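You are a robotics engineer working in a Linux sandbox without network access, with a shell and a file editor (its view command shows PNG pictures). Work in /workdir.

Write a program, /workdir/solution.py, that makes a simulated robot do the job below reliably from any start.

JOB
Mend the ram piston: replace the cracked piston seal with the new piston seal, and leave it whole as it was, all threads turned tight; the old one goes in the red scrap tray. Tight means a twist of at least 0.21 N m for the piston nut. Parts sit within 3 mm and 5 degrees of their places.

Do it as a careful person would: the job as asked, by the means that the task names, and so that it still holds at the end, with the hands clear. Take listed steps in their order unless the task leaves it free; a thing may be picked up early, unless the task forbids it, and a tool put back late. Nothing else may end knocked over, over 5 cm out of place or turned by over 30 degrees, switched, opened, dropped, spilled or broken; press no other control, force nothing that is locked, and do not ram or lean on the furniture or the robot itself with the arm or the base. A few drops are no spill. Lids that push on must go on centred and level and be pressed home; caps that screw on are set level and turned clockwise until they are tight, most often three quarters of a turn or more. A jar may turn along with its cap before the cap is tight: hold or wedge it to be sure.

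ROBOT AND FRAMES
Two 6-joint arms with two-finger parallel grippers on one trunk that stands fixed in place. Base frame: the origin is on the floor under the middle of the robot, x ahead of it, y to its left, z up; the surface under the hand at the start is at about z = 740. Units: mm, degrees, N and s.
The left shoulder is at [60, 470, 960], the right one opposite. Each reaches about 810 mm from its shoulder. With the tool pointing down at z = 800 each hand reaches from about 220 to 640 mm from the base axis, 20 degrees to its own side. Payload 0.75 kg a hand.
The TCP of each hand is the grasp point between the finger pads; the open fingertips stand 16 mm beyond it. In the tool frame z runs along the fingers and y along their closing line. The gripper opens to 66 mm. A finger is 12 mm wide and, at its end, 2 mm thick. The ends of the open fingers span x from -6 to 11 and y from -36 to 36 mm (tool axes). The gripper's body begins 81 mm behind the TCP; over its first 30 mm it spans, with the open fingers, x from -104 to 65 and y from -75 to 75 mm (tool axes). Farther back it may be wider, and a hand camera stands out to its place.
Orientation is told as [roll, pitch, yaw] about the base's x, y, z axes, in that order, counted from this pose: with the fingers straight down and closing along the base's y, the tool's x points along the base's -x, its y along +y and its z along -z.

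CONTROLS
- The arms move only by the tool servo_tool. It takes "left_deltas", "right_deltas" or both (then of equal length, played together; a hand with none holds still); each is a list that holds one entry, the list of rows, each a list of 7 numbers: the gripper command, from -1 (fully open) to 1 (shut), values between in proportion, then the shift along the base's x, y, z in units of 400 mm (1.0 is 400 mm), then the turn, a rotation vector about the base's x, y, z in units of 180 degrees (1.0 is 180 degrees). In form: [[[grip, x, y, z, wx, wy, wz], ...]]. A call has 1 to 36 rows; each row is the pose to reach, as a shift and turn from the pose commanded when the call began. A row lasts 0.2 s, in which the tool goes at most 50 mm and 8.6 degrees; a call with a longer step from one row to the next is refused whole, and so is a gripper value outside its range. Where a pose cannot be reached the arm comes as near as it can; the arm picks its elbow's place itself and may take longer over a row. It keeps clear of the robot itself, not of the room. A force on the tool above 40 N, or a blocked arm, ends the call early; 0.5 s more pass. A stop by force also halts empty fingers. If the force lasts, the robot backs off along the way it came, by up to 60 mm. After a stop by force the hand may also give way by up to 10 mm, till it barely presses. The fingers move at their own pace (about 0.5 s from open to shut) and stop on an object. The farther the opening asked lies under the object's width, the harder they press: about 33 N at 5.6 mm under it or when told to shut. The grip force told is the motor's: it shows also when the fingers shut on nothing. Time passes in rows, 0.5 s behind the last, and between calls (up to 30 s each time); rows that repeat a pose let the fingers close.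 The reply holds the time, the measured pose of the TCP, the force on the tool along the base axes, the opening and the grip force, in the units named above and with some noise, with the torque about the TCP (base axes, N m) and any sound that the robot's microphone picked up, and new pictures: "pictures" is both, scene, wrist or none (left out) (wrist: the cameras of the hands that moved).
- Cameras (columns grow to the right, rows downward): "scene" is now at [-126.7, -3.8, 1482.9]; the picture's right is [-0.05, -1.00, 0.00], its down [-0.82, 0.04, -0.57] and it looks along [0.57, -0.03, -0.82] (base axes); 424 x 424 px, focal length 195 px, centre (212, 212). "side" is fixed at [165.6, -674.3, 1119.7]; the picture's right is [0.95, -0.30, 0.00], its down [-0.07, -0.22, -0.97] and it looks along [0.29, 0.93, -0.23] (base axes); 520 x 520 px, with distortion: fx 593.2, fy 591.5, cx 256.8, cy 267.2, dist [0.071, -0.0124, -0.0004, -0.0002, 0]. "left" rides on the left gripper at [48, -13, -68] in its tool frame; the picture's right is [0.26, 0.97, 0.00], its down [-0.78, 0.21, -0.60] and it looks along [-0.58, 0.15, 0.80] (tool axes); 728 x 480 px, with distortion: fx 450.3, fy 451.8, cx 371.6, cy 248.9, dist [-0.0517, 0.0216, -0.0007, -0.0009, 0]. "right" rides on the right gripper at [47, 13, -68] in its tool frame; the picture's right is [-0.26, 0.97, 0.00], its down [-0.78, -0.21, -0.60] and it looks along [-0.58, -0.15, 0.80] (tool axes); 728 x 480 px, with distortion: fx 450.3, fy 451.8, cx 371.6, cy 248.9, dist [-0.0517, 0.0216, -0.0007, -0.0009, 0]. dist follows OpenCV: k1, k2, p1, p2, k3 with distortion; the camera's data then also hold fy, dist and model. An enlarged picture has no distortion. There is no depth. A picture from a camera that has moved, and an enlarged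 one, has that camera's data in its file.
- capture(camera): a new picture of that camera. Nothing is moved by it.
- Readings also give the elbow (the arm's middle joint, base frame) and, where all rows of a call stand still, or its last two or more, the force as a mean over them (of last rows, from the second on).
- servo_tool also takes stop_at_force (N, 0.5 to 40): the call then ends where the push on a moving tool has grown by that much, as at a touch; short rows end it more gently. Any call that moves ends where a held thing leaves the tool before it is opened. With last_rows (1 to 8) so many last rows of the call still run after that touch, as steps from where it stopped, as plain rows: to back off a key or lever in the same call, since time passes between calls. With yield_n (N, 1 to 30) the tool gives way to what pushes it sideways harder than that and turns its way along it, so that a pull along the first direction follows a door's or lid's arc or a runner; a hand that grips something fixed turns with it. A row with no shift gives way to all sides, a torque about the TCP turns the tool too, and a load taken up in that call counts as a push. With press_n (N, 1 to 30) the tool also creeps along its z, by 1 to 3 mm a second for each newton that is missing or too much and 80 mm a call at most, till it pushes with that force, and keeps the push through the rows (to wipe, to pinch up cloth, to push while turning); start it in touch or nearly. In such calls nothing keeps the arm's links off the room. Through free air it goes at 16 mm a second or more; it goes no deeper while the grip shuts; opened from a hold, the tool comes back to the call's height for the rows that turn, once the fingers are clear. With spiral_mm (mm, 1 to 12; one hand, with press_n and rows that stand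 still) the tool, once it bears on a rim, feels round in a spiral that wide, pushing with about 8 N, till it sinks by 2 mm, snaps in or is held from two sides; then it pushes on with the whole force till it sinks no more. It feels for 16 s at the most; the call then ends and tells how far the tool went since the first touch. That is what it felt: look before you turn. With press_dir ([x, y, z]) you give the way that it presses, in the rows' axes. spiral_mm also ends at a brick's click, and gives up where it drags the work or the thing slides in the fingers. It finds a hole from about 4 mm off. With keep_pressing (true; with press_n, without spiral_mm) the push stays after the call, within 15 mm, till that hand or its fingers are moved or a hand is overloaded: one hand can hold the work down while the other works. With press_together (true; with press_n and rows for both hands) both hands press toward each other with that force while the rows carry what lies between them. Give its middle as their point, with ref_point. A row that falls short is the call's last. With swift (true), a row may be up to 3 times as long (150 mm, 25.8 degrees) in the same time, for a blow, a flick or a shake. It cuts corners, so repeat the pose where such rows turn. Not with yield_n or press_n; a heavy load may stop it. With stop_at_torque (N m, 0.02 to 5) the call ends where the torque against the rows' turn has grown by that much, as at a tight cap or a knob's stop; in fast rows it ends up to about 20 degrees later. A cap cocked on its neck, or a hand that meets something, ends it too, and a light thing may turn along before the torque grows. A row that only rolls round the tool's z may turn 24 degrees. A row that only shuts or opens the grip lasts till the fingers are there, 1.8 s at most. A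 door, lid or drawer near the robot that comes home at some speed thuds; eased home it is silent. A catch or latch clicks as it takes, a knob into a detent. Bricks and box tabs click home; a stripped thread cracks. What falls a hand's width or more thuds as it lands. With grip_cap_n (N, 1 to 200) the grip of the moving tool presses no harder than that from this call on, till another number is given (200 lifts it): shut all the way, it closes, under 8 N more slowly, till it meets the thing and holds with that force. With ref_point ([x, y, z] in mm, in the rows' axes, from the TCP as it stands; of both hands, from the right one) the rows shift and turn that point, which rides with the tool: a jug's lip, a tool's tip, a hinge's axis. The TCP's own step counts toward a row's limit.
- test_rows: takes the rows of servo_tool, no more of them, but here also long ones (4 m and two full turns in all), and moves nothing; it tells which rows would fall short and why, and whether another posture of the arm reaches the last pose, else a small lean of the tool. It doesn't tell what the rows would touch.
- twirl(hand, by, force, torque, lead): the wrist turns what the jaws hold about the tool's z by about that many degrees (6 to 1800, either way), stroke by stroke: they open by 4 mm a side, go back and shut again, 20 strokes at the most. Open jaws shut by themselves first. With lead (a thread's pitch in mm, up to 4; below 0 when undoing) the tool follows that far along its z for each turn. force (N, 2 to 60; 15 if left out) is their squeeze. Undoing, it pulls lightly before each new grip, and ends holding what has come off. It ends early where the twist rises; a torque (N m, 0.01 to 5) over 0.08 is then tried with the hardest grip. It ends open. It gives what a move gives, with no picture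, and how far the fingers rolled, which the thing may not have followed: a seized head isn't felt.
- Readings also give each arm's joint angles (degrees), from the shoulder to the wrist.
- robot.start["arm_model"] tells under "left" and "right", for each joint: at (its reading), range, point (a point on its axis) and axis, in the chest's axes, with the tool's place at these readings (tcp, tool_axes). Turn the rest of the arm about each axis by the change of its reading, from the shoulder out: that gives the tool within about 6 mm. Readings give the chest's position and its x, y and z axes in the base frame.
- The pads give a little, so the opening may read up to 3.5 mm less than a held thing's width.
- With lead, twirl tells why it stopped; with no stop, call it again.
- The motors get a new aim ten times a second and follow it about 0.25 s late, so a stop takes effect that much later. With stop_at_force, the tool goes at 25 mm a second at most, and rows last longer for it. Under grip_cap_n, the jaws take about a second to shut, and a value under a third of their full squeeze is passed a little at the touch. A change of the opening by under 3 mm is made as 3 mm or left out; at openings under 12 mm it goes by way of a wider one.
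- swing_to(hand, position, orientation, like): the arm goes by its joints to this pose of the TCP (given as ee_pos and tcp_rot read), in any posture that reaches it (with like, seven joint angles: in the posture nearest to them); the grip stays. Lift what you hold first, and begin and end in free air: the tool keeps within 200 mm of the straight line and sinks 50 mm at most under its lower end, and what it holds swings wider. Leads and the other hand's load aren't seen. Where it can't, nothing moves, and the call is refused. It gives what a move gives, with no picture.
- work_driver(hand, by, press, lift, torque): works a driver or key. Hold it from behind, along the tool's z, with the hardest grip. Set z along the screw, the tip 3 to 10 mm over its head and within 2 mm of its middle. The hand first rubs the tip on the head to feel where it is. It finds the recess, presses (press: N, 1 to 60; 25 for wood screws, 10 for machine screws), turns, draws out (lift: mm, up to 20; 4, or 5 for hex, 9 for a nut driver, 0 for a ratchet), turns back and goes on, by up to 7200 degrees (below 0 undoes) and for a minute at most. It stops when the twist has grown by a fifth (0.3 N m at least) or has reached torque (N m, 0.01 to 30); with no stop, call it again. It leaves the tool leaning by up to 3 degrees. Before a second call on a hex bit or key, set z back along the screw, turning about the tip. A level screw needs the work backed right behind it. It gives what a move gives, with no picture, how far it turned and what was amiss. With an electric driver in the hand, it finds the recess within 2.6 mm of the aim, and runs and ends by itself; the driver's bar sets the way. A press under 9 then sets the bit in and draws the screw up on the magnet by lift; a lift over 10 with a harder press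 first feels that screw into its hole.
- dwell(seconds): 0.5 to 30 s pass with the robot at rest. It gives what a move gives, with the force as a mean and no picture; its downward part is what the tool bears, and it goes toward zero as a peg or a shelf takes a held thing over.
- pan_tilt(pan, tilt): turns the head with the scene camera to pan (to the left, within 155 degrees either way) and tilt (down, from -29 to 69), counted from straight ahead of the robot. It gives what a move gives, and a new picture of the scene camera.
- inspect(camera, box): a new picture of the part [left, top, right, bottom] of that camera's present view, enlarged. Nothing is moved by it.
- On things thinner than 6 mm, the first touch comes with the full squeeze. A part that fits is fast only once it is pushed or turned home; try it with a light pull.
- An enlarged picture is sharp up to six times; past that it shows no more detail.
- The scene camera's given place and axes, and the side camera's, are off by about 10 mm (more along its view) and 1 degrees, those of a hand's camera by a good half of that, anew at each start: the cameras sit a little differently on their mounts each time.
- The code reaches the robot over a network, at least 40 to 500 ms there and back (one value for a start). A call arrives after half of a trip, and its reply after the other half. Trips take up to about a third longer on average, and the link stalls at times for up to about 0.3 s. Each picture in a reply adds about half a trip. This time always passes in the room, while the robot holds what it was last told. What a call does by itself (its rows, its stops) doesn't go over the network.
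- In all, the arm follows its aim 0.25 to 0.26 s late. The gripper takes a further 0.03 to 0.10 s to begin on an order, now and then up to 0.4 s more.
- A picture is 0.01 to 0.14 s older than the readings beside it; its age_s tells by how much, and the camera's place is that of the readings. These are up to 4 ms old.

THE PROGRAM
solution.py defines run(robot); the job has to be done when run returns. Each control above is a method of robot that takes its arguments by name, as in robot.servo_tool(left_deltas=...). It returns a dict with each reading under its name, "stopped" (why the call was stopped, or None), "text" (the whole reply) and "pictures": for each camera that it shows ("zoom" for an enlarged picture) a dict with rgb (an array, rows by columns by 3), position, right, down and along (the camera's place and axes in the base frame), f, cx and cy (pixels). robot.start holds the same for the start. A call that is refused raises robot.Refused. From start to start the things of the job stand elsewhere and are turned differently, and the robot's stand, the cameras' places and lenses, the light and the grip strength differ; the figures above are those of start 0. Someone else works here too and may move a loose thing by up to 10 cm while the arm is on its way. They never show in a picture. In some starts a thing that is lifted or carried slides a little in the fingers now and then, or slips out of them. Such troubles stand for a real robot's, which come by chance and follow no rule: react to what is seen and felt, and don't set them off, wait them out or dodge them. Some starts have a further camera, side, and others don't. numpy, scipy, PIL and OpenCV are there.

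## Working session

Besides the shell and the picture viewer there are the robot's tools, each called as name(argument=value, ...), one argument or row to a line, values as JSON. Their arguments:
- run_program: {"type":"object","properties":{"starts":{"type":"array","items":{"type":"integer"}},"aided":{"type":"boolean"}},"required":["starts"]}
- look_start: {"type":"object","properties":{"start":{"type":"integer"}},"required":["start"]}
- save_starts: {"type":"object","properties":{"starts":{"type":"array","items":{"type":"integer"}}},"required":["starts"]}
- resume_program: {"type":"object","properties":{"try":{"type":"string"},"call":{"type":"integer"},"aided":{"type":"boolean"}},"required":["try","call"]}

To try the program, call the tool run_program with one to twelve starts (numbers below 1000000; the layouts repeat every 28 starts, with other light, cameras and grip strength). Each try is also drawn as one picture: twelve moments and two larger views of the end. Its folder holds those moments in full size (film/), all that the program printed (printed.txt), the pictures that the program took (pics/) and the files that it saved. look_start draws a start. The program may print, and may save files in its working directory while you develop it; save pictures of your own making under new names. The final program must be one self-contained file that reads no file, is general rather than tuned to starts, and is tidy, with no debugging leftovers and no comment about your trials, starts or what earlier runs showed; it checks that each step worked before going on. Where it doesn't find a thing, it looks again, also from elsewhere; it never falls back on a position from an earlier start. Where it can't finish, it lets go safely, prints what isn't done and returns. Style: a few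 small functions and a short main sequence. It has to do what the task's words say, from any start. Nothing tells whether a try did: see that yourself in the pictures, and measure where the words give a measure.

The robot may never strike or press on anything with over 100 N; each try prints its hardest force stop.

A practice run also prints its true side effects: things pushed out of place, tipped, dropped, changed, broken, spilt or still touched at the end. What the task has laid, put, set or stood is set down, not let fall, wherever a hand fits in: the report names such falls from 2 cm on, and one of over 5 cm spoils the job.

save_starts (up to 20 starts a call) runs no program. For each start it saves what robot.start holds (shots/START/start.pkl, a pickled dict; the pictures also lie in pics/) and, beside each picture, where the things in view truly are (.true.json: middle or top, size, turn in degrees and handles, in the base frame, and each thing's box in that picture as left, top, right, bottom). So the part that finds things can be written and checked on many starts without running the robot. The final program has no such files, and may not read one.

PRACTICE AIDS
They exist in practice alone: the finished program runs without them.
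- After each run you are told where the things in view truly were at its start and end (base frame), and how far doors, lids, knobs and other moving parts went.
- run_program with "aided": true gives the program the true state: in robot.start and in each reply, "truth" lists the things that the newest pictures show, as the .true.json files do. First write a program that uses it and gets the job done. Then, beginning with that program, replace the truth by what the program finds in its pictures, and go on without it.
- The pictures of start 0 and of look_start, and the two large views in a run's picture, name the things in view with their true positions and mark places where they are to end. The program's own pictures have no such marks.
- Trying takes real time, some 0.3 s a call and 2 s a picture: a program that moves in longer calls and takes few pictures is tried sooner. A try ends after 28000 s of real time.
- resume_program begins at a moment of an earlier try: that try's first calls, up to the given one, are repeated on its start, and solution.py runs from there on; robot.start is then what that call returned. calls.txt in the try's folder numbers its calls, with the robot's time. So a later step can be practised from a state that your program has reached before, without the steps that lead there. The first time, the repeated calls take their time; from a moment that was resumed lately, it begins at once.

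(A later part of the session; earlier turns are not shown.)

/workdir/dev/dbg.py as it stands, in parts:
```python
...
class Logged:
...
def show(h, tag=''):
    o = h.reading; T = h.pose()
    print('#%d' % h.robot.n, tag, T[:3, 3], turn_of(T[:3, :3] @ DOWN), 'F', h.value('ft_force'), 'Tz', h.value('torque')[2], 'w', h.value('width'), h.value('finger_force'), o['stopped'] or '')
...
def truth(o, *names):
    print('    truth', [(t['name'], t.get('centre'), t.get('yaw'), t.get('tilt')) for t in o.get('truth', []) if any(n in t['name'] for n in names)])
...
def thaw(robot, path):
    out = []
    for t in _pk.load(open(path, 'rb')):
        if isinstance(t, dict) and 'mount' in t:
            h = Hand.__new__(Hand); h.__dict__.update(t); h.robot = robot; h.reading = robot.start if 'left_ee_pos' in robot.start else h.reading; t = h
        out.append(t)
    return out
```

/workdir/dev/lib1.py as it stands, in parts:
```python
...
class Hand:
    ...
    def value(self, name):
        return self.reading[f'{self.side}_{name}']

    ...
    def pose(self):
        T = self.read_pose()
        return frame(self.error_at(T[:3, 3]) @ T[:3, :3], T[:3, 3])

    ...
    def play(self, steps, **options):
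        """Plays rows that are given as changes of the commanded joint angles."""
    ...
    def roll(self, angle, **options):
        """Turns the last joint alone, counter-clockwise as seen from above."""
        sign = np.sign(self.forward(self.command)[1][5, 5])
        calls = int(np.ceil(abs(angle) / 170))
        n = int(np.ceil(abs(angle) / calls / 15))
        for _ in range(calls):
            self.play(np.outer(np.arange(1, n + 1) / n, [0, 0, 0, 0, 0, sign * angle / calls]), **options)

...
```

View /tmp/a.png

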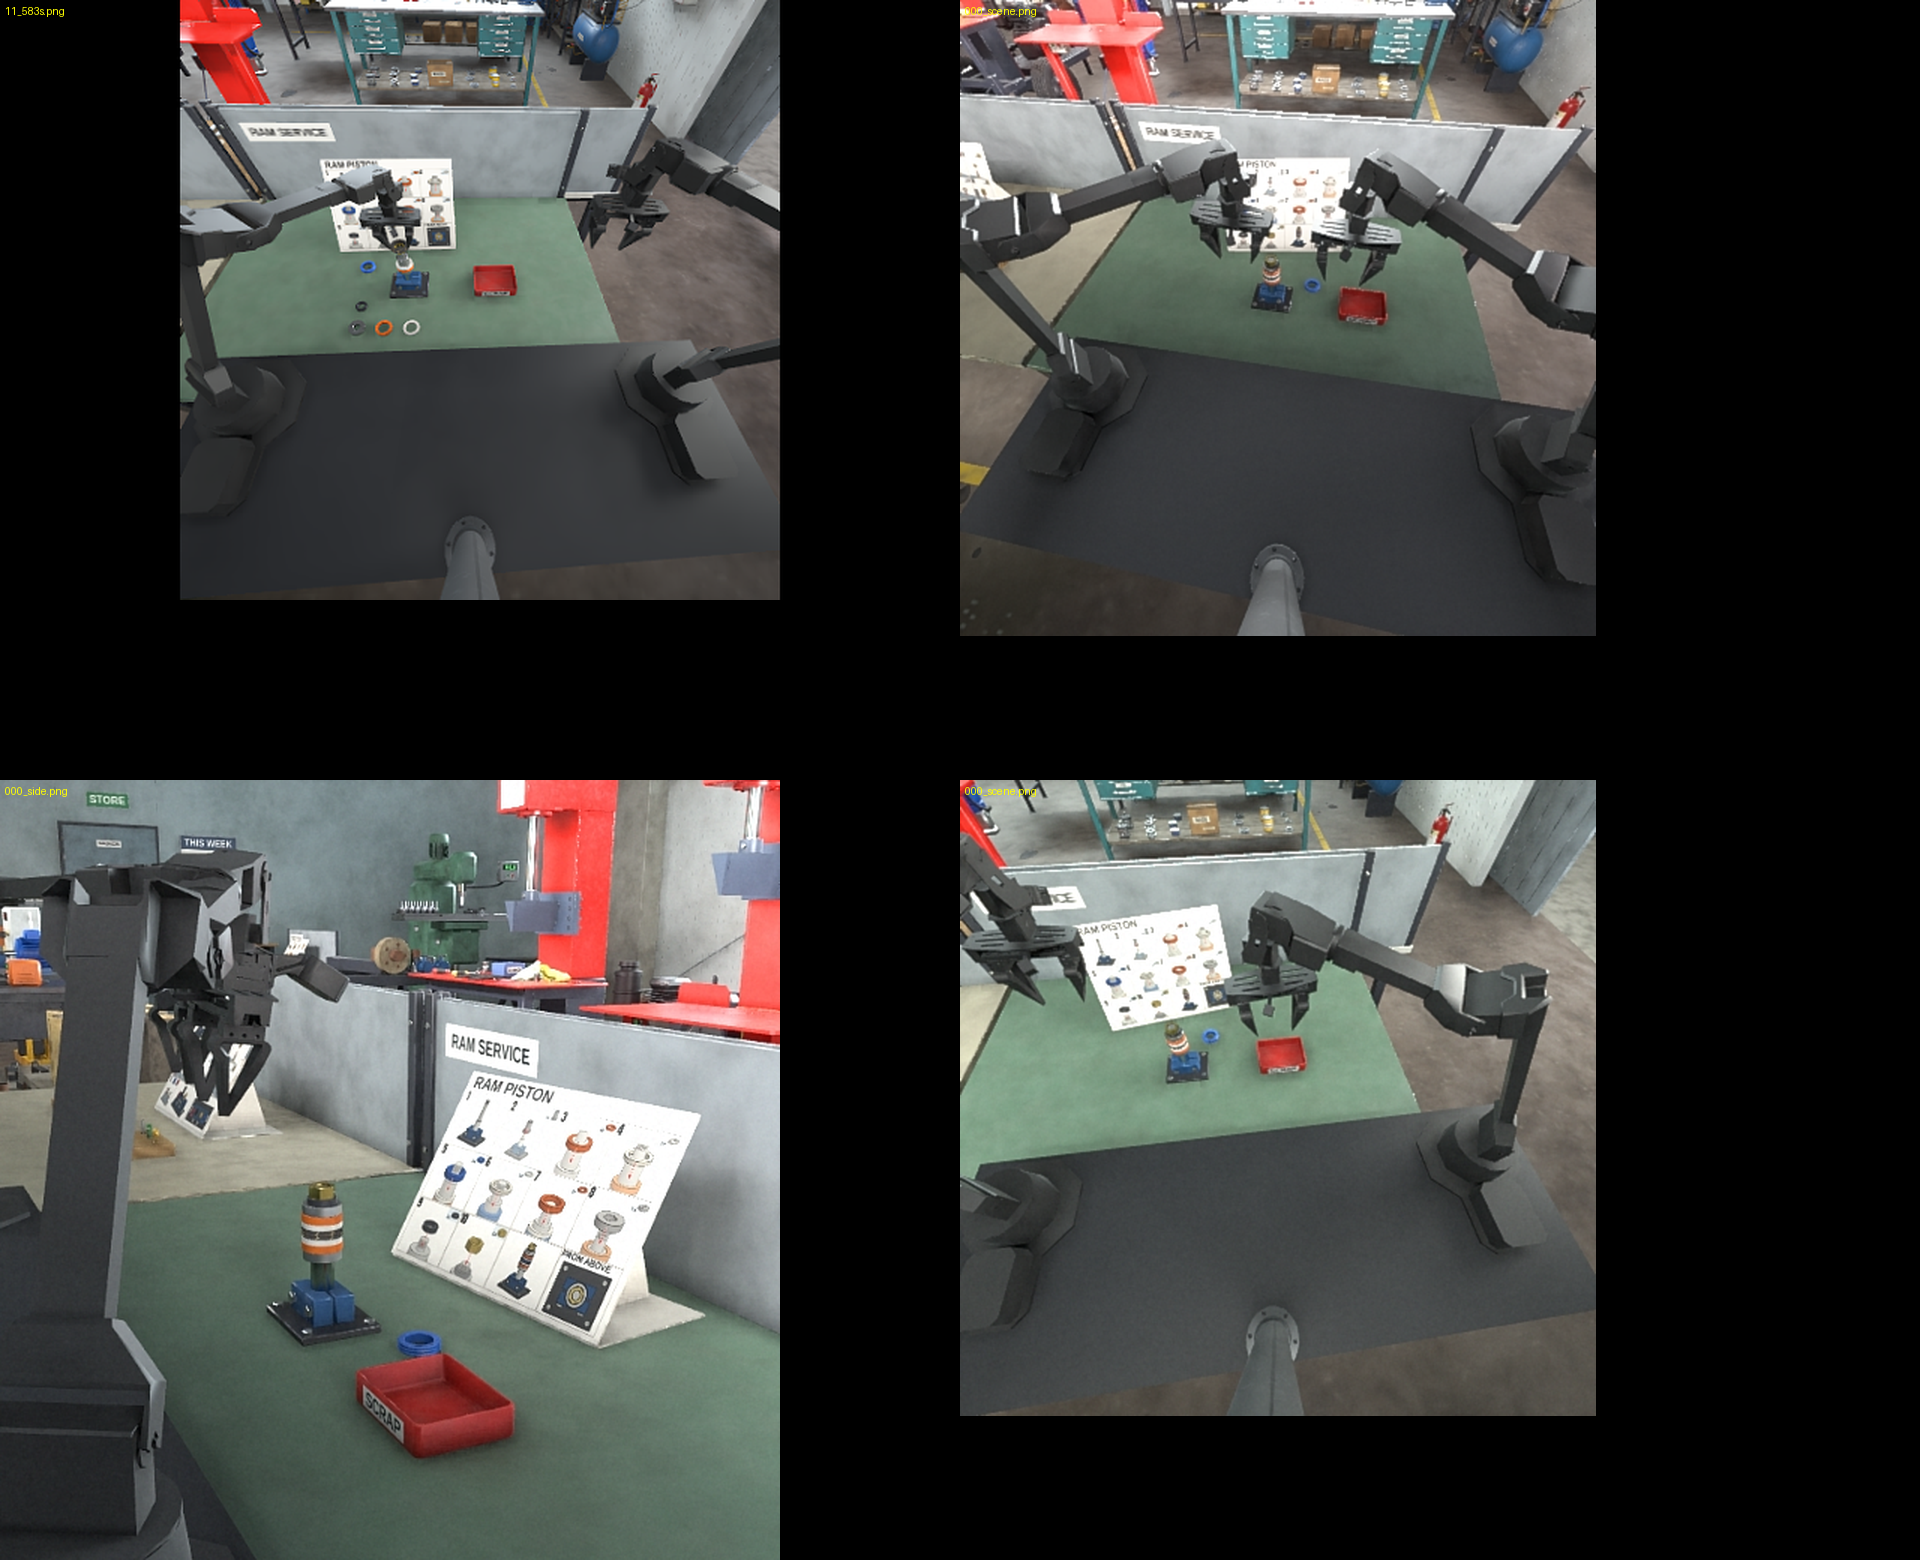

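```bash
cd /workdir && cat > dev/e10.py <<'EOF'

def run(robot):
    robot = Logged(robot); L, W = thaw(robot, '/workdir/runs/008_start0/s0.pkl')
    L.reading = robot.dwell(seconds=0.5); show(L, 'start'); L.grip = 1.0
    L.command = L.command + [0, 0, 0, 0, 0, 300]
    def state(tag):
        print(tag, 'cmd %.1f q %.1f lag %.2f' % (L.command[5], L.value('joint angles')[6], L.command[5] - L.value('joint angles')[6]), 'Tz', L.value('torque')[2], 'w', L.value('width'), 'z', L.pose()[2, 3].round(1), L.reading['stopped'] or '', [l for l in L.reading['text'].split('\n') if 'sound' in l or 'hear' in l])
    state('start'); L.roll(-120); state('r'); L.roll(-120); state('r')
    for k in range(30):
        L.play(np.outer([1, 1, 1], [0, 0, 0, 0, 0, -3]), pictures='wrist' if k % 5 == 4 else 'none'); state('step')
        if k % 5 == 4: truth(L.reading, 'nut', 'washer')
EOF
cat dev/lib1.py dev/dbg.py dev/e10.py > solution.py
```

```text
(no output)
```

resume_program(
  try="008_start0",
  call=34,
  aided=true,
)

```text
start 0: the program ran to its end; ended at 102 s after 33 calls; force stops 0; side effects: rp nut is still touched; picture: runs/017_start0/film.png
truly, at the start (base frame, mm): piston body middle [460.0, 180.0, 854.0], turned -90.0 degrees; guide ring middle [460.0, 180.0, 842.0], turned -90.0 degrees; back-up ring middle [460.0, 180.0, 850.0], turned -90.0 degrees; new piston seal middle [544.0, 334.0, 746.0], turned -79.0 degrees; back-up ring middle [460.0, 180.0, 869.0], turned -90.0 degrees; guide ring middle [460.0, 180.0, 878.0], turned -90.0 degrees; piston end plate middle [460.0, 180.0, 888.0], turned -90.0 degrees; thrust washer middle [460.0, 180.0, 898.0], turned -90.0 degrees; piston nut middle [460.0, 180.0, 909.0], turned -90.0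 degrees; cracked piston seal middle [460.0, 180.0, 860.0], turned -90.0 degrees; scrap top [460.0, -105.0, 744.0], turned -90.0 degrees; red scrap tray middle [460.0, -105.0, 757.0], turned -90.0 degrees
truly, at the end (base frame, mm): piston body middle [460.0, 180.0, 854.0], turned -91.0 degrees; guide ring middle [460.0, 180.0, 842.0], turned -91.0 degrees; back-up ring middle [460.0, 180.0, 850.0], turned -91.0 degrees; new piston seal middle [544.0, 334.0, 746.0], turned -79.0 degrees; back-up ring middle [460.0, 180.0, 869.0], turned -93.0 degrees; guide ring middle [460.0, 180.0, 877.0], turned -95.0 degrees; piston end plate middle [460.0, 180.0, 888.0], turned -96.0 degrees; thrust washer middle [460.0, 180.0, 898.0], turned -98.0 degrees; piston nut middle [460.0, 180.0, 909.0], turned -108.0 degrees; cracked piston seal middle [460.0, 180.0, 860.0], turned -91.0 degrees; scrap top [460.0, -105.0, 744.0], turned -90.0 degrees; leaflet middle [723.0, 238.0, 873.0], turned -89.0 degrees; red scrap tray middle [460.0, -105.0, 757.0], turned -90.0 degrees
lag -0.20 Tz 0.07 w 29.0 z 924.7  []
step cmd -92.2 q -91.9 lag -0.30 Tz 0.07 w 29.0 z 924.7  []
step cmd -95.2 q -94.8 lag -0.40 Tz 0.08 w 29.0 z 924.7  []
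step cmd -98.2 q -98.1 lag -0.10 Tz 0.08 w 29.0 z 924.7  []
step cmd -101.2 q -100.7 lag -0.50 Tz 0.11 w 29.0 z 924.7  []
    truth [('thrust washer', [460.0, 180.0, 899.0], -90.0, 0), ('piston nut', [460.0, 180.0, 910.0], -45.0, 0)]
step cmd -104.2 q -103.9 lag -0.30 Tz 0.12 w 29.0 z 924.7  []
step cmd -107.2 q -106.9 lag -0.30 Tz 0.1 w 29.0 z 924.7  []
step cmd -110.2 q -110.0 lag -0.20 Tz 0.08 w 29.0 z 924.7  []
step cmd -113.2 q -113.0 lag -0.20 Tz 0.17 w 29.0 z 924.7  []
step cmd -116.2 q -116.0 lag -0.20 Tz 0.15 w 29.0 z 924.7  []
    truth [('thrust washer', [460.0, 180.0, 899.0], -90.0, 0), ('piston nut', [460.0, 180.0, 910.0], -60.0, 0)]
step cmd -119.2 q -118.8 lag -0.40 Tz 0.19 w 29.0 z 924.7  []
step cmd -122.2 q -121.8 lag -0.40 Tz 0.16 w 29.0 z 924.7  []
step cmd -125.2 q -124.9 lag -0.30 Tz 0.22 w 29.0 z 924.7  []
step cmd -128.2 q -127.7 lag -0.50 Tz 0.15 w 29.0 z 924.9  []
step cmd -131.2 q -130.8 lag -0.40 Tz 0.2 w 29.0 z 925.0  []
    truth [('thrust washer', [460.0, 180.0, 899.0], -92.0, 0), ('piston nut', [460.0, 180.0, 910.0], -75.0, 0)]
step cmd -134.2 q -134.0 lag -0.20 Tz 0.2 w 29.0 z 925.0  []
step cmd -137.2 q -136.5 lag -0.70 Tz 0.29 w 29.0 z 924.9  []
step cmd -140.2 q -139.7 lag -0.50 Tz 0.29 w 29.0 z 924.9  []
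step cmd -143.2 q -142.4 lag -0.80 Tz 0.32 w 29.0 z 925.0  []
step cmd -146.2 q -145.1 lag -1.10 Tz 0.48 w 29.0 z 925.0  []
    truth [('thrust washer', [460.0, 180.0, 898.0], -94.0, 0), ('piston nut', [460.0, 180.0, 909.0], -89.0, 0)]
step cmd -149.2 q -148.0 lag -1.20 Tz 0.54 w 29.0 z 925.0  []
step cmd -152.2 q -150.8 lag -1.40 Tz 0.58 w 29.0 z 925.0  []
step cmd -155.2 q -153.7 lag -1.50 Tz 0.73 w 29.0 z 925.0  []
step cmd -158.2 q -156.7 lag -1.50 Tz 0.74 w 29.0 z 925.1  []
step cmd -161.2 q -159.4 lag -1.80 Tz 0.84 w 29.0 z 924.5  []
    truth [('thrust washer', [460.0, 180.0, 898.0], -96.0, 0), ('piston nut', [460.0, 180.0, 909.0], -101.0, 0)]
step cmd -164.2 q -162.4 lag -1.80 Tz 0.94 w 29.2 z 924.5  []
step cmd -167.2 q -165.2 lag -2.00 Tz 0.94 w 29.8 z 924.4  []
step cmd -170.2 q -168.2 lag -2.00 Tz 0.94 w 30.5 z 924.6  []
step cmd -173.2 q -171.0 lag -2.20 Tz 1.07 w 30.8 z 924.7  []
step cmd -176.2 q -173.0 lag -3.20 Tz 1.07 w 31.0 z 924.7  []
    truth [('thrust washer', [460.0, 180.0, 898.0], -98.0, 0), ('piston nut', [460.0, 180.0, 909.0], -108.0, 0)]
```

```bash
cd /workdir; ls; ls dev runs; cat dev/lib1.py
```

```text
an1.py
an2.py
cal1.pkl
cal1.py
cal2.pkl
cal2.py
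cal3.py
dev
m1.py
m2.py
m3.py
m4.py
mm.py
mont.py
pics
runs
shots
solution.py
start0
tab.py
util.py
dev:
base.py
dbg.py
e1.py
e10.py
e2.py
e3.py
e4.py
e5.py
e6.py
e7.py
e8.py
e9.py
kin.py
lib1.py
vis.py

runs:
002_start1
004_start0
005_start0
006_start0
007_start0
008_start0
009_start0
010_start0
011_start0
012_start0
013_start0
014_start0
015_start0
016_start0
017_start0
import cv2
import numpy as np
from numpy.linalg import inv, norm
from scipy.optimize import least_squares
from scipy.spatial.transform import Rotation

# ---------------------------------------------------------------- geometry

DOWN = np.diag([-1.0, 1.0, -1.0])


def turn(vector):
    return Rotation.from_rotvec(vector, degrees=True).as_matrix()


def turn_of(R):
    return Rotation.from_matrix(R).as_rotvec(degrees=True)


def frame(R=np.eye(3), p=(0, 0, 0)):
    T = np.eye(4)
    T[:3, :3], T[:3, 3] = R, p
    return T


def shift(x=0.0, y=0.0, z=0.0):
    return frame(p=(x, y, z))


def spin(angle):
    return frame(turn([0, 0, angle]))


def twist(x):
    return frame(turn(x[3:]), x[:3])


def untwist(T):
    return np.r_[T[:3, 3], turn_of(T[:3, :3])]


def put(T, points):
    return np.asarray(points, float) @ T[:3, :3].T + T[:3, 3]


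def unit(v):
    return v / (norm(v, axis=-1, keepdims=True) + 1e-9)


def heading(v):
    return np.degrees(np.arctan2(v[1], v[0]))


def tilt_of(T):
    return np.degrees(np.arccos(min(1.0, abs(T[2, 2]))))


def levelling(axis):
    """The smallest rotation that makes this axis point straight up."""
    across = np.cross(axis, [0, 0, 1])
    return turn(unit(across) * np.degrees(np.arctan2(norm(across), axis[2])))


def polygon(radius, sides=48):
    a = np.arange(sides) * 2 * np.pi / sides
    return radius * np.c_[np.cos(a), np.sin(a)]


def rectangle(a, b):
    return np.array([[a, b], [-a, b], [-a, -b], [a, -b]], float)


def rim(outline, z):
    """Points along an outline at height z, each followed by its tangent."""
    sides = np.roll(outline, -1, 0) - outline
    u = {4: np.linspace(0.05, 0.95, 24), 6: np.linspace(0.12, 0.88, 7)}.get(len(outline), np.zeros(1))
    xy = (outline[:, None] + u[:, None] * sides[:, None]).reshape(-1, 2)
    along = np.repeat(unit(sides if len(u) > 1 else outline[:, ::-1] * [-1, 1]), len(u), 0)
    return np.c_[xy, np.full(len(xy), z), along, np.zeros(len(xy))]


def hidden(points, eye, solids):
    """Which points lie behind one of the upright prisms (outline, foot, top), seen from eye."""
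    result = np.zeros(len(points), bool)
    for outline, foot, top in solids:
        n = unit((np.roll(outline, -1, 0) - outline)[:, ::-1] * [1, -1])
        normals = np.r_[np.c_[n, np.zeros(len(n))], [[0, 0, 1], [0, 0, -1]]]
        room = np.r_[(n * outline).sum(1), top, -foot] - 0.15 - points @ normals.T
        rate = (eye - points) @ normals.T + 1e-9
        enter = np.where(rate < 0, room / rate, 0).max(1).clip(0)
        result |= enter < np.where(rate > 0, room / rate, 1).min(1).clip(None, 1)
    return result


# ---------------------------------------------------------------- pictures

class View:
    """A picture, with the pose of its camera and the region that the fingers cover."""

    def __init__(self, picture, pose=None):
        self.rgb = picture['rgb']
        self.size = np.array(self.rgb.shape[1::-1])
        axes = np.array([picture['right'], picture['down'], picture['along']]).T
        self.pose = frame(turn(turn_of(axes)), picture['position']) if pose is None else pose
        self.focal = np.array([picture['f'], picture.get('fy', picture['f'])])
        self.centre = np.array([picture['cx'], picture['cy']]) - 0.5
        self.dist = np.array(picture.get('dist', np.zeros(5)), float)
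        r, g, b = np.log(cv2.GaussianBlur(self.rgb.astype(np.float32), (0, 0), 0.7) + 14).transpose(2, 0, 1)
        self.tones = np.dstack([(r + g + b) / 3, 2 * (r - g), 2 * (b - g)])
        self.free = np.ones(self.rgb.shape[:2], np.float32)

    def project(self, points):
        """Pixels of points given in the camera's axes."""
        x, y = np.moveaxis(points[..., :2] / np.maximum(points[..., 2:], 1), -1, 0)
        k1, k2, p1, p2, k3 = self.dist
        r = np.minimum(x * x + y * y, 2)
        gain = 1 + r * (k1 + r * (k2 + r * k3))
        return np.stack([x * gain + 2 * p1 * x * y + p2 * (r + 2 * x * x),
                         y * gain + 2 * p2 * x * y + p1 * (r + 2 * y * y)], -1) * self.focal + self.centre

    def pixels(self, points):
        return self.project(put(inv(self.pose), points))

    def sample(self, image, pixels):
        """Values of an image at an array (m, n, 2) of pixels; zero outside it."""
        return cv2.remap(image, pixels.astype(np.float32), None, cv2.INTER_LINEAR)

    def sees(self, pixels):
        inside = ((pixels > 3) & (pixels < self.size - 4)).all(-1)
        return inside & (self.sample(self.free, pixels[None])[0] > 0.5)

    def find_edges(self, points, tangents, reach):
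        """For model edge points in camera axes: the nearby picture edges, their normals and weights."""
        at = self.project(points)
        along = unit(self.project(points + 0.2 * tangents) - at)
        normal = along[:, ::-1] * [-1, 1]
        s = np.arange(-reach - 1.5, reach + 1.6, 0.5)
        line = (at[:, None] + s[:, None] * normal[:, None]).clip(0, self.size - 1.01)
        tones = sum(self.sample(self.tones, (line + k * along[:, None]).clip(0, self.size - 1.01))
                    for k in (-1.5, 0, 1.5)) / 3
        step, s = norm(tones[:, 4:] - tones[:, :-4], axis=2), s[3:-3]
        before, mid, after = step[:, :-2], step[:, 1:-1], step[:, 2:]
        score = ((mid >= before) & (mid > after)) * mid / (mid + 0.25) * np.exp(-(s / reach) ** 2)
        best = np.arange(len(at)), score.argmax(1)
        fine = 0.25 * (before - after)[best] / np.minimum((before + after - 2 * mid)[best], -1e-6)
        weight = (score[best] > 0) * np.clip((mid[best] - 0.04) / 0.15, 0, 1)
        return at + (s[best[1]] + fine.clip(-0.5, 0.5))[:, None] * normal, normal, weight


def fit(sights, pose, spread, reaches=(8, 6, 4, 3, 2, 2), prior=None):
    """Refines the pose of a thing on the edges in its pictures.

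    sights holds pairs of a view and a function that gives the thing's edges as seen from an eye point.
    spread is how far the pose may be off the prior, along and about the thing's axes.
    Returns the pose and the share of edge points that were found in place.
    """
    prior = pose if prior is None else prior
    for reach in reaches:
        found = []
        for view, edges in sights:
            to_camera = inv(view.pose) @ pose
            E = edges(inv(to_camera)[:3, 3])
            E = E[view.sees(view.project(put(to_camera, E[:, :3])))]
            if len(E) < 12:
                return pose, 0.0
            found.append((view, to_camera, E[:, :3],
                          *view.find_edges(put(to_camera, E[:, :3]), E[:, 3:] @ to_camera[:3, :3].T, reach)))
        weight, x = np.concatenate([f[5] for f in found]), np.zeros(6)

        def misses(x):
            return np.concatenate([((v.project(put(C @ twist(x), P)) - at) * n).sum(1) for v, C, P, at, n, _ in found])

        slope = np.array([(misses(d) - misses(x)) * 100 for d in np.eye(6) / 100]).T
        start, off = misses(x), untwist(inv(prior) @ pose)
        for _ in range(12):
            w = weight / (1 + ((start + slope @ x) * 4 / reach) ** 2) / max(reach, 3)
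            stiff = np.diag(1 / np.square(spread))
            x = -np.linalg.solve(slope.T * w @ slope + stiff, slope.T * w @ start + stiff @ off)
        pose = pose @ twist(x)
    return pose, float(np.mean((np.abs(start + slope @ x) < 1) & (weight > 0.2)))


def finger_edges(width):
    """The outline of both fingers in the tool frame: points, tangents and outward directions."""
    up, across = np.linspace(2, 50, 24)[:, None], np.linspace(0.15, 0.85, 8)[:, None]
    near, far = np.array([0.211, 0.41, -1]), np.array([-0.358, 0.099, -1])
    rows = [([8.76, 2.44, 16] + 0.7 * up * near, near, [1, 1, 0]),
            ([-0.91, 0, 16] + up * far, far, [-1, -1, 0]),
            ([-0.91, 0, 16] + across * [9.67, 0, 0], [1, 0, 0], [0, -1, 1])]
    one = np.vstack([np.c_[p + [0, width / 2, 0], np.tile(np.r_[t, o], (len(p), 1))] for p, t, o in rows])
    return np.r_[one, one * np.tile([1, -1, 1], 3)]


def mask_fingers(view, mount, width):
    """Takes the fingers out of a hand camera's view."""
    for side in (1, -1):
        corners = [[x + sx * up, side * (width / 2 + y + sy * up), 16 - up] for up in (0, 20, 40, 55)
                   for x, y, sx, sy in ((8.8, 0, 0.21, 0.1), (8.8, 2.5, 0.21, 0.41), (-0.9, 0, -0.36, 0.1))]
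        hull = cv2.convexHull(view.project(put(inv(mount), corners)).clip(-3000, 3000).astype(np.int32))
        cv2.fillConvexPoly(view.free, hull, 0)
    view.free = cv2.erode(view.free, np.ones((7, 7)))


# ---------------------------------------------------------------- the arm

class Unfinished(Exception):
    """A step of the job could not be done."""


class Hand:
    """One arm. Poses are those of the TCP, with the tilt error of the readings taken out."""

    JOINTS = [0, 1, 3, 4, 5, 6]
    DEAD_BAND = np.array([0.16, 0.58, 0.18, 0.0, 0.02, 0.03])

    def __init__(self, robot, side):
        self.robot, self.side, self.reading = robot, side, robot.start
        model, chest = robot.start['arm_model'][side], np.array(robot.start['chest position'])
        self.zero = np.array(model['at'])[self.JOINTS]
        self.points = np.array(model['point'])[self.JOINTS] + chest
        self.axes = unit(np.array(model['axis'])[self.JOINTS])
        self.tool = frame(turn(turn_of(np.array(model['tool_axes']).T)), model['tcp'] + chest)
        self.shoulder = self.points[1]
        self.error, self.grip = np.eye(3), -1.0
        self.command = self.joints(frame(DOWN, self.value('ee_pos')))
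        self.mount = inv(self.read_pose()) @ View(robot.start['pictures'][side]).pose

    def value(self, name):
        return self.reading[f'{self.side}_{name}']

    def read_pose(self):
        R = Rotation.from_euler('xyz', self.value('tcp_rot'), degrees=True).as_matrix()
        return frame(R @ DOWN, self.value('ee_pos'))

    def error_at(self, position):
        """The rotation from the read to the true orientation; it turns along with the arm's plane."""
        plane = turn([0, 0, heading(position - self.shoulder)])
        return plane @ self.error @ plane.T

    def pose(self):
        T = self.read_pose()
        return frame(self.error_at(T[:3, 3]) @ T[:3, :3], T[:3, 3])

    def forward(self, q):
        """The pose that these joint angles read as, and its Jacobian."""
        T, axes = np.eye(4), []
        for axis, point, angle in zip(self.axes, self.points, q - self.zero):
            axes.append((T[:3, :3] @ axis, put(T, point)))
            T = T @ shift(*point) @ frame(turn(axis * angle)) @ shift(*-point)
        T = T @ self.tool
        return T, np.array([np.r_[np.radians(np.cross(a, T[:3, 3] - p)), a] for a, p in axes]).T

    def joints(self, target, q=None):
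        q = np.array(self.value('joint angles'))[self.JOINTS] if q is None else q
        for _ in range(20):
            T, jacobian = self.forward(q)
            miss = np.r_[target[:3, 3] - T[:3, 3], turn_of(target[:3, :3] @ T[:3, :3].T)]
            if np.abs(miss).max() < 0.005:
                break
            step = np.linalg.lstsq(jacobian, miss, rcond=1e-4)[0]
            q = q + step / max(1, np.abs(step).max() / 10)
        return q

    def call(self, control, **arguments):
        self.reading = getattr(self.robot, control)(**arguments)
        return self.reading

    def play(self, steps, **options):
        """Plays rows that are given as changes of the commanded joint angles."""
        start, rows = self.forward(self.command)[0], []
        for step in steps:
            T = self.forward(self.command + step)[0]
            rows.append([self.grip, *(T[:3, 3] - start[:3, 3]) / 400, *turn_of(T[:3, :3] @ start[:3, :3].T) / 180])
        self.command = self.command + steps[-1]
        return self.call('servo_tool', **{f'{self.side}_deltas': [np.array(rows).tolist()]}, **options)

    def move(self, target, pace=30, **options):
        """A straight move. Each joint is led by its dead band on the way and is relaxed at the end."""
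        start = self.read_pose()
        way = target[:3, 3] - start[:3, 3]
        about = turn_of(self.error_at(target[:3, 3]).T @ target[:3, :3] @ start[:3, :3].T)
        n = int(np.clip(np.ceil(max(norm(way) / pace, norm(about) / 6)), 1, 32))
        path = [self.joints(start)]
        for u in np.arange(1, n + 1) / n:
            path.append(self.joints(frame(turn(about * u) @ start[:3, :3], start[:3, 3] + way * u), path[-1]))
        path = np.array(path) - path[0]
        path[:, 3:5] *= np.where(np.abs(path[:, 3:5]).max(0) < 0.4, 0.6, 1)
        led = path[1:] + self.DEAD_BAND * np.clip(np.diff(path, axis=0) * n ** 0.5 / 0.06, -1, 1)
        return self.play([*led, led[-1], led[-1], path[-1]], **options)

    def roll(self, angle, **options):
        """Turns the last joint alone, counter-clockwise as seen from above."""
        sign = np.sign(self.forward(self.command)[1][5, 5])
        calls = int(np.ceil(abs(angle) / 170))
        n = int(np.ceil(abs(angle) / calls / 15))
        for _ in range(calls):
            self.play(np.outer(np.arange(1, n + 1) / n, [0, 0, 0, 0, 0, sign * angle / calls]), **options)

    def miss(self, target):
        T = self.pose()
        return np.r_[target[:3, 3] - T[:3, 3], turn_of(target[:3, :3] @ T[:3, :3].T)]

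    def settle(self, target, tolerance=0.7, pace=30, tries=8):
        """Moves until the readings are within the tolerance (mm) of the target."""
        for _ in range(tries):
            miss = self.miss(target)
            if max(norm(miss[:2]), abs(miss[2]) * 0.8, norm(miss[3:])) < tolerance:
                return True
            self.move(target, pace)
        return False

    def jaws(self, width, rows=3, **options):
        self.grip = float(np.clip(1 - width / 33, -1, 1))
        return self.play([np.zeros(6)] * rows, **options)

    def look(self):
        picture = self.play([np.zeros(6)], pictures='wrist')['pictures'][self.side]
        view = View(picture, self.pose() @ self.mount)
        mask_fingers(view, self.mount, self.value('width'))
        return view

    def find_mount(self):
        """Finds the camera's true place on the gripper from the fingers in its pictures."""
        sights = []
        for width in (46, 66):
            self.jaws(width, rows=4)
            edges = finger_edges(self.value('width'))
            sights.append((View(self.look_raw(), np.eye(4)), lambda eye, E=edges: E[:, :6]))
        view, tool = sights[-1][0], inv(self.mount)
        grid = np.mgrid[-14:15, -14:15, -18:19:2].reshape(3, -1).T
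        shade = cv2.GaussianBlur(view.tones[..., 0].clip(3.9, 4.7), (0, 0), 1)
        outer, inner = (view.sample(shade, view.project(put(tool, edges[:, :3] + k * edges[:, 6:]) + grid[:, None]))
                        for k in (0.8, -0.8))
        best = grid[((outer - inner) * (outer * inner > 0)).sum(1).argmax()]
        tool, quality = fit(sights, shift(*best) @ tool, [6, 6, 6, 0.5, 0.5, 0.5], (12, 8, 6, 4, 3, 2, 2), tool)
        self.mount = inv(tool)
        return quality

    def look_raw(self):
        return self.play([np.zeros(6)], pictures='wrist')['pictures'][self.side]
```

```bash
cd /workdir; cat dev/dbg.py; echo ------; cat dev/e4.py; echo ------; cat dev/e7.py
```

```text
import pickle as _pk
np.set_printoptions(precision=2, suppress=True, linewidth=170)
class Logged:
    def __init__(s, robot): s._r = robot; s.start = robot.start; s.Refused = robot.Refused; s.n = 0; s._f = open('log.pkl', 'wb'); _pk.dump(robot.start, s._f)
    def __getattr__(s, name):
        def f(**k):
            o = getattr(s._r, name)(**k); s.n += 1; _pk.dump((name, k, o), s._f); s._f.flush(); return o
        return f
def show(h, tag=''):
    o = h.reading; T = h.pose()
    print('#%d' % h.robot.n, tag, T[:3, 3], turn_of(T[:3, :3] @ DOWN), 'F', h.value('ft_force'), 'Tz', h.value('torque')[2], 'w', h.value('width'), h.value('finger_force'), o['stopped'] or '')
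def extra(o):
    print('   ', [l for l in o['text'].split('\n') if not l.startswith(('left_', 'right_', 'chest', 'head', 'time_s', 'left joints', 'right joints'))])
def truth(o, *names):
    print('    truth', [(t['name'], t.get('centre'), t.get('yaw'), t.get('tilt')) for t in o.get('truth', []) if any(n in t['name'] for n in names)])
def overlay(view, pose, edges, name):
    C = inv(view.pose) @ pose; E = edges(inv(C)[:3, 3]); uv = view.project(put(C, E[:, :3])); im = view.rgb.copy()
    for p in uv[view.sees(uv)]: cv2.circle(im, tuple((p * 16).astype(int)), 12, (255, 0, 255), -1, cv2.LINE_AA, 4)
    cv2.imwrite(name + '.png', im[..., ::-1])
def keep(name, *things):
    _pk.dump([{k: v for k, v in t.__dict__.items() if k != 'robot'} if isinstance(t, Hand) else t for t in things], open(name + '.pkl', 'wb'))
def thaw(robot, path):
    out = []
    for t in _pk.load(open(path, 'rb')):
        if isinstance(t, dict) and 'mount' in t:
            h = Hand.__new__(Hand); h.__dict__.update(t); h.robot = robot; h.reading = robot.start if 'left_ee_pos' in robot.start else h.reading; t = h
        out.append(t)
    return out
------

def ram_edges(top):
    S = [(rectangle(50.5, 60.5), 0, 7), (rectangle(26.5, 37.5), 7, 43), (polygon(15), 43, 85), (polygon(24), 84.5, 96.5), (polygon(25), 96.5, 106.5), (polygon(24.5), 106.5, 113.5), (polygon(25.3), 113.5, 125.5), (polygon(24.5), 125.5, 132.5), (polygon(25), 132.5, 142.5), (polygon(23.8), 142.5, 154.5), (polygon(17.8), 154.5, 162.5), (polygon(17.1, 6), 162.5, 176.5)]
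    E = np.vstack([rim(rectangle(51.8, 62), 7.5), rim(rectangle(52, 62), 0), rim(rectangle(27.1, 38.1), 43.3), rim(rectangle(27.1, 38.1), 10.5)] + [rim(polygon(25), z) for z in (96.5, 106.5, 132.5, 142.5)] + [rim(polygon(23.8), 154.5), rim(polygon(17.1, 6), 176.5)])
    return lambda eye: E[~hidden(E[:, :3], eye, S)]

def coarse(view, W):
    hsv = cv2.cvtColor(view.rgb, cv2.COLOR_RGB2HSV); H, S_, V = [hsv[..., i].astype(int) for i in range(3)]
    maps = {'o': (H > 5) & (H < 18) & (S_ > 130), 'b': (H > 100) & (H < 118) & (S_ > 110), 'y': (H > 18) & (H < 35) & (S_ > 90), 'g': (H > 55) & (H < 85) & (S_ > 25)}
    pts = {'o': np.r_[rim(polygon(25), 102)[18:31], rim(polygon(25), 138)[18:31]], 'b': rim(rectangle(25, 35), 44), 'y': rim(polygon(14), 176), 'g': rim(rectangle(56, 66), 0)}
    d = np.mgrid[-40:41, -40:41, 0:1].reshape(3, -1).T
    sc = sum(view.sample(maps[k].astype(np.float32), view.pixels(put(W, P[:, :3]) + d[:, None])).mean(1) for k, P in pts.items())
    return shift(*d[sc.argmax()]) @ W

def run(robot):
    robot = Logged(robot); L = Hand(robot, 'left'); R = Hand(robot, 'right')
    R.move(frame(DOWN, (330, -330, 1060)))
    W = shift(460, 180, 740); L.reading = R.reading
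    L.move(frame(DOWN, (380, 180, 1000))); m0 = L.mount
    print('mount q', L.find_mount(), untwist(inv(m0) @ L.mount))
    for p in ((380, 180, 1000), (410, 180, 980), (430, 180, 965)):
        L.settle(frame(DOWN, p), 2); v = L.look()
        if p[0] == 380: W = coarse(v, W)
        W, q = fit([(v, ram_edges(0))], W, [20, 20, 20, 5, 5, 5], (14, 10, 8, 6, 4, 3, 2, 2)); overlay(v, W, ram_edges(0), 'ov%d' % p[0])
        top = put(W, [0, 0, 176.5]); print('ram', untwist(W), top, q)
        fix = levelling(W[:3, 2]); t = L.pose()[:3, 3]; plane = turn([0, 0, heading(t - L.shoulder)])
        L.error = plane.T @ fix @ plane @ L.error; W = shift(*t) @ frame(fix) @ shift(*-t) @ W
        print('   fixed', untwist(W), turn_of(L.error))
    for z in (205,):
        for i in range(8):
            tg = W @ frame(DOWN, (0, 0, z)); L.move(tg, 10); print('   miss', L.miss(tg))
        v = L.look(); W, q = fit([(v, ram_edges(0))], W, [3, 3, 3, .2, .2, .5]); print('ram', untwist(W), put(W, [0, 0, 176.5]), q)
    L.roll(-180); show(L, 'rolled')
    tg = W @ spin(-180) @ frame(DOWN, (0, 0, 182)); L.jaws(50)
    for i in range(8):
        L.settle(tg); show(L, 'at nut')
        keep('s%d' % i, L, W)
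        L.jaws(0); show(L, 'shut')
        L.roll(150); show(L, 'half'); print(L.command - L.joints(L.read_pose())); L.roll(150); show(L, 'rolled'); extra(L.reading)
        T = L.pose(); L.move(shift(z=10) @ T, 4, pictures='wrist'); show(L, 'pull'); truth(L.reading, 'nut')
        if L.pose()[2, 3] > T[2, 3] + 5: break
        L.play([L.joints(L.read_pose()) - L.joints(shift(z=10) @ L.read_pose())] * 2)
        L.jaws(50); show(L, 'open'); L.roll(-300); show(L, 'back'); tg = shift(z=1) @ tg
    L.move(shift(z=25) @ L.pose(), 5, pictures='wrist'); show(L, 'up'); truth(L.reading, 'nut'); keep('end', L, W)
    robot.inspect(camera='side', box=[225, 200, 315, 290])
------

def zoom(robot, box=(225, 215, 315, 305)):
    robot.inspect(camera='side', box=list(box))

def tube_edges(r, b, h, sides=48):
    O, B = polygon(r, sides), polygon(b)
    c = 0.5 if sides == 48 else 0.2
    top, foot, mouth, exit_ = rim(O, h - c), rim(O, c), rim(B, h - 0.8), rim(B, 0.8)
    def edges(eye):
        def facing(E): return ((eye[:2] - E[:, :2]) * E[:, 4:2:-1] * [1, -1]).sum(1) > 0
        def through(E, z): return norm(E[:, :2] + (eye[:2] - E[:, :2]) * (z - E[0, 2]) / (eye[2] - E[0, 2]), axis=1) < b - 0.2
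        return np.r_[top[~facing(top) | (sides == 6)], foot[facing(foot)], mouth[facing(mouth)], exit_[through(exit_, h - 0.8)]]
    return edges

def run(robot):
    robot = Logged(robot); L, W = thaw(robot, '/workdir/runs/010_start0/after_bac.pkl')
    L.reading = robot.dwell(seconds=0.5); show(L, 'start'); L.look(); print([(t['name'], t.get('centre')) for t in L.reading['truth']])
    nut = tube_edges(17.2, 10.4, 14, 6)
    L.jaws(50); L.move(frame(DOWN, (440, 330, 960))); L.settle(frame(DOWN, (460, 330, 795)), 2)
    v = L.look(); P, q = fit([(v, nut)], shift(460, 331, 740), [8, 8, 4, 1, 1, 5], (20, 14, 10, 8, 6, 4, 3, 2, 2)); print('nut', untwist(P), q); overlay(v, P, nut, 'nut1')
    P = frame(turn([0, 0, heading(P[:3, 0])]), P[:3, 3])
    L.settle(P @ frame(DOWN, (0, 0, 19)), pace=10); show(L, 'at nut'); L.jaws(0); show(L, 'shut'); H = inv(L.pose()) @ P
    L.move(shift(z=15) @ L.pose(), 5); v = L.look(); P, q = fit([(v, nut)], L.pose() @ H, [2, 2, 2, 3, 3, 3]); H = inv(L.pose()) @ P; print('H', untwist(frame(DOWN) @ H), q); overlay(v, P, nut, 'nut2')
    L.move(frame(DOWN, (460, 330, 960))); L.move(W @ frame(DOWN, (0, 0, 215))); L.roll(130)
    L.settle(W @ spin(130) @ shift(z=177) @ inv(H), pace=10); show(L, 'over rod'); truth(L.look() and L.reading, 'nut'); zoom(robot)
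    L.move(W @ spin(130) @ shift(z=168) @ inv(H), 2); show(L, 'down'); truth(L.look() and L.reading, 'nut')
    L.move(shift(z=-4) @ L.pose(), 2); show(L, 'pressed'); truth(L.look() and L.reading, 'nut'); zoom(robot)
    keep('on', L, W, H)
    for k in range(2):
        L.roll(-150); show(L, 'half'); L.roll(-150, pictures='wrist'); show(L, 'rolled'); truth(L.reading, 'nut'); extra(L.reading)
        z = L.pose()[2, 3]; L.move(shift(z=4) @ L.pose()); L.jaws(50); show(L, 'open'); L.roll(300); show(L, 'back')
        if k == 1: break
        L.settle(W @ spin(130) @ frame(DOWN, (0, 0, z - W[2, 3]))); L.jaws(0); show(L, 'shut'); L.move(shift(z=-4) @ L.pose(), 2); show(L, 'pressed')
    L.jaws(66); L.move(shift(z=20) @ L.pose()); L.roll(-130)
    L.settle(W @ frame(DOWN, (3.5, 0, 200)), 1.5); L.look(); zoom(robot)
    L.settle(W @ frame(DOWN, (3.5, 0, 131.5)), 1.0, pace=10); L.jaws(0); show(L, 'seal'); keep('seal', L, W)
    for k in range(16):
        L.move(shift(z=5) @ L.pose(), 2.5, pictures='wrist'); show(L, 'pull'); truth(L.reading, 'cracked', 'body', 'nut'); extra(L.reading)
        if k > 3: zoom(robot)
        if L.reading['stopped'] or L.pose()[2, 3] > 950: break
    keep('end', L, W)
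```

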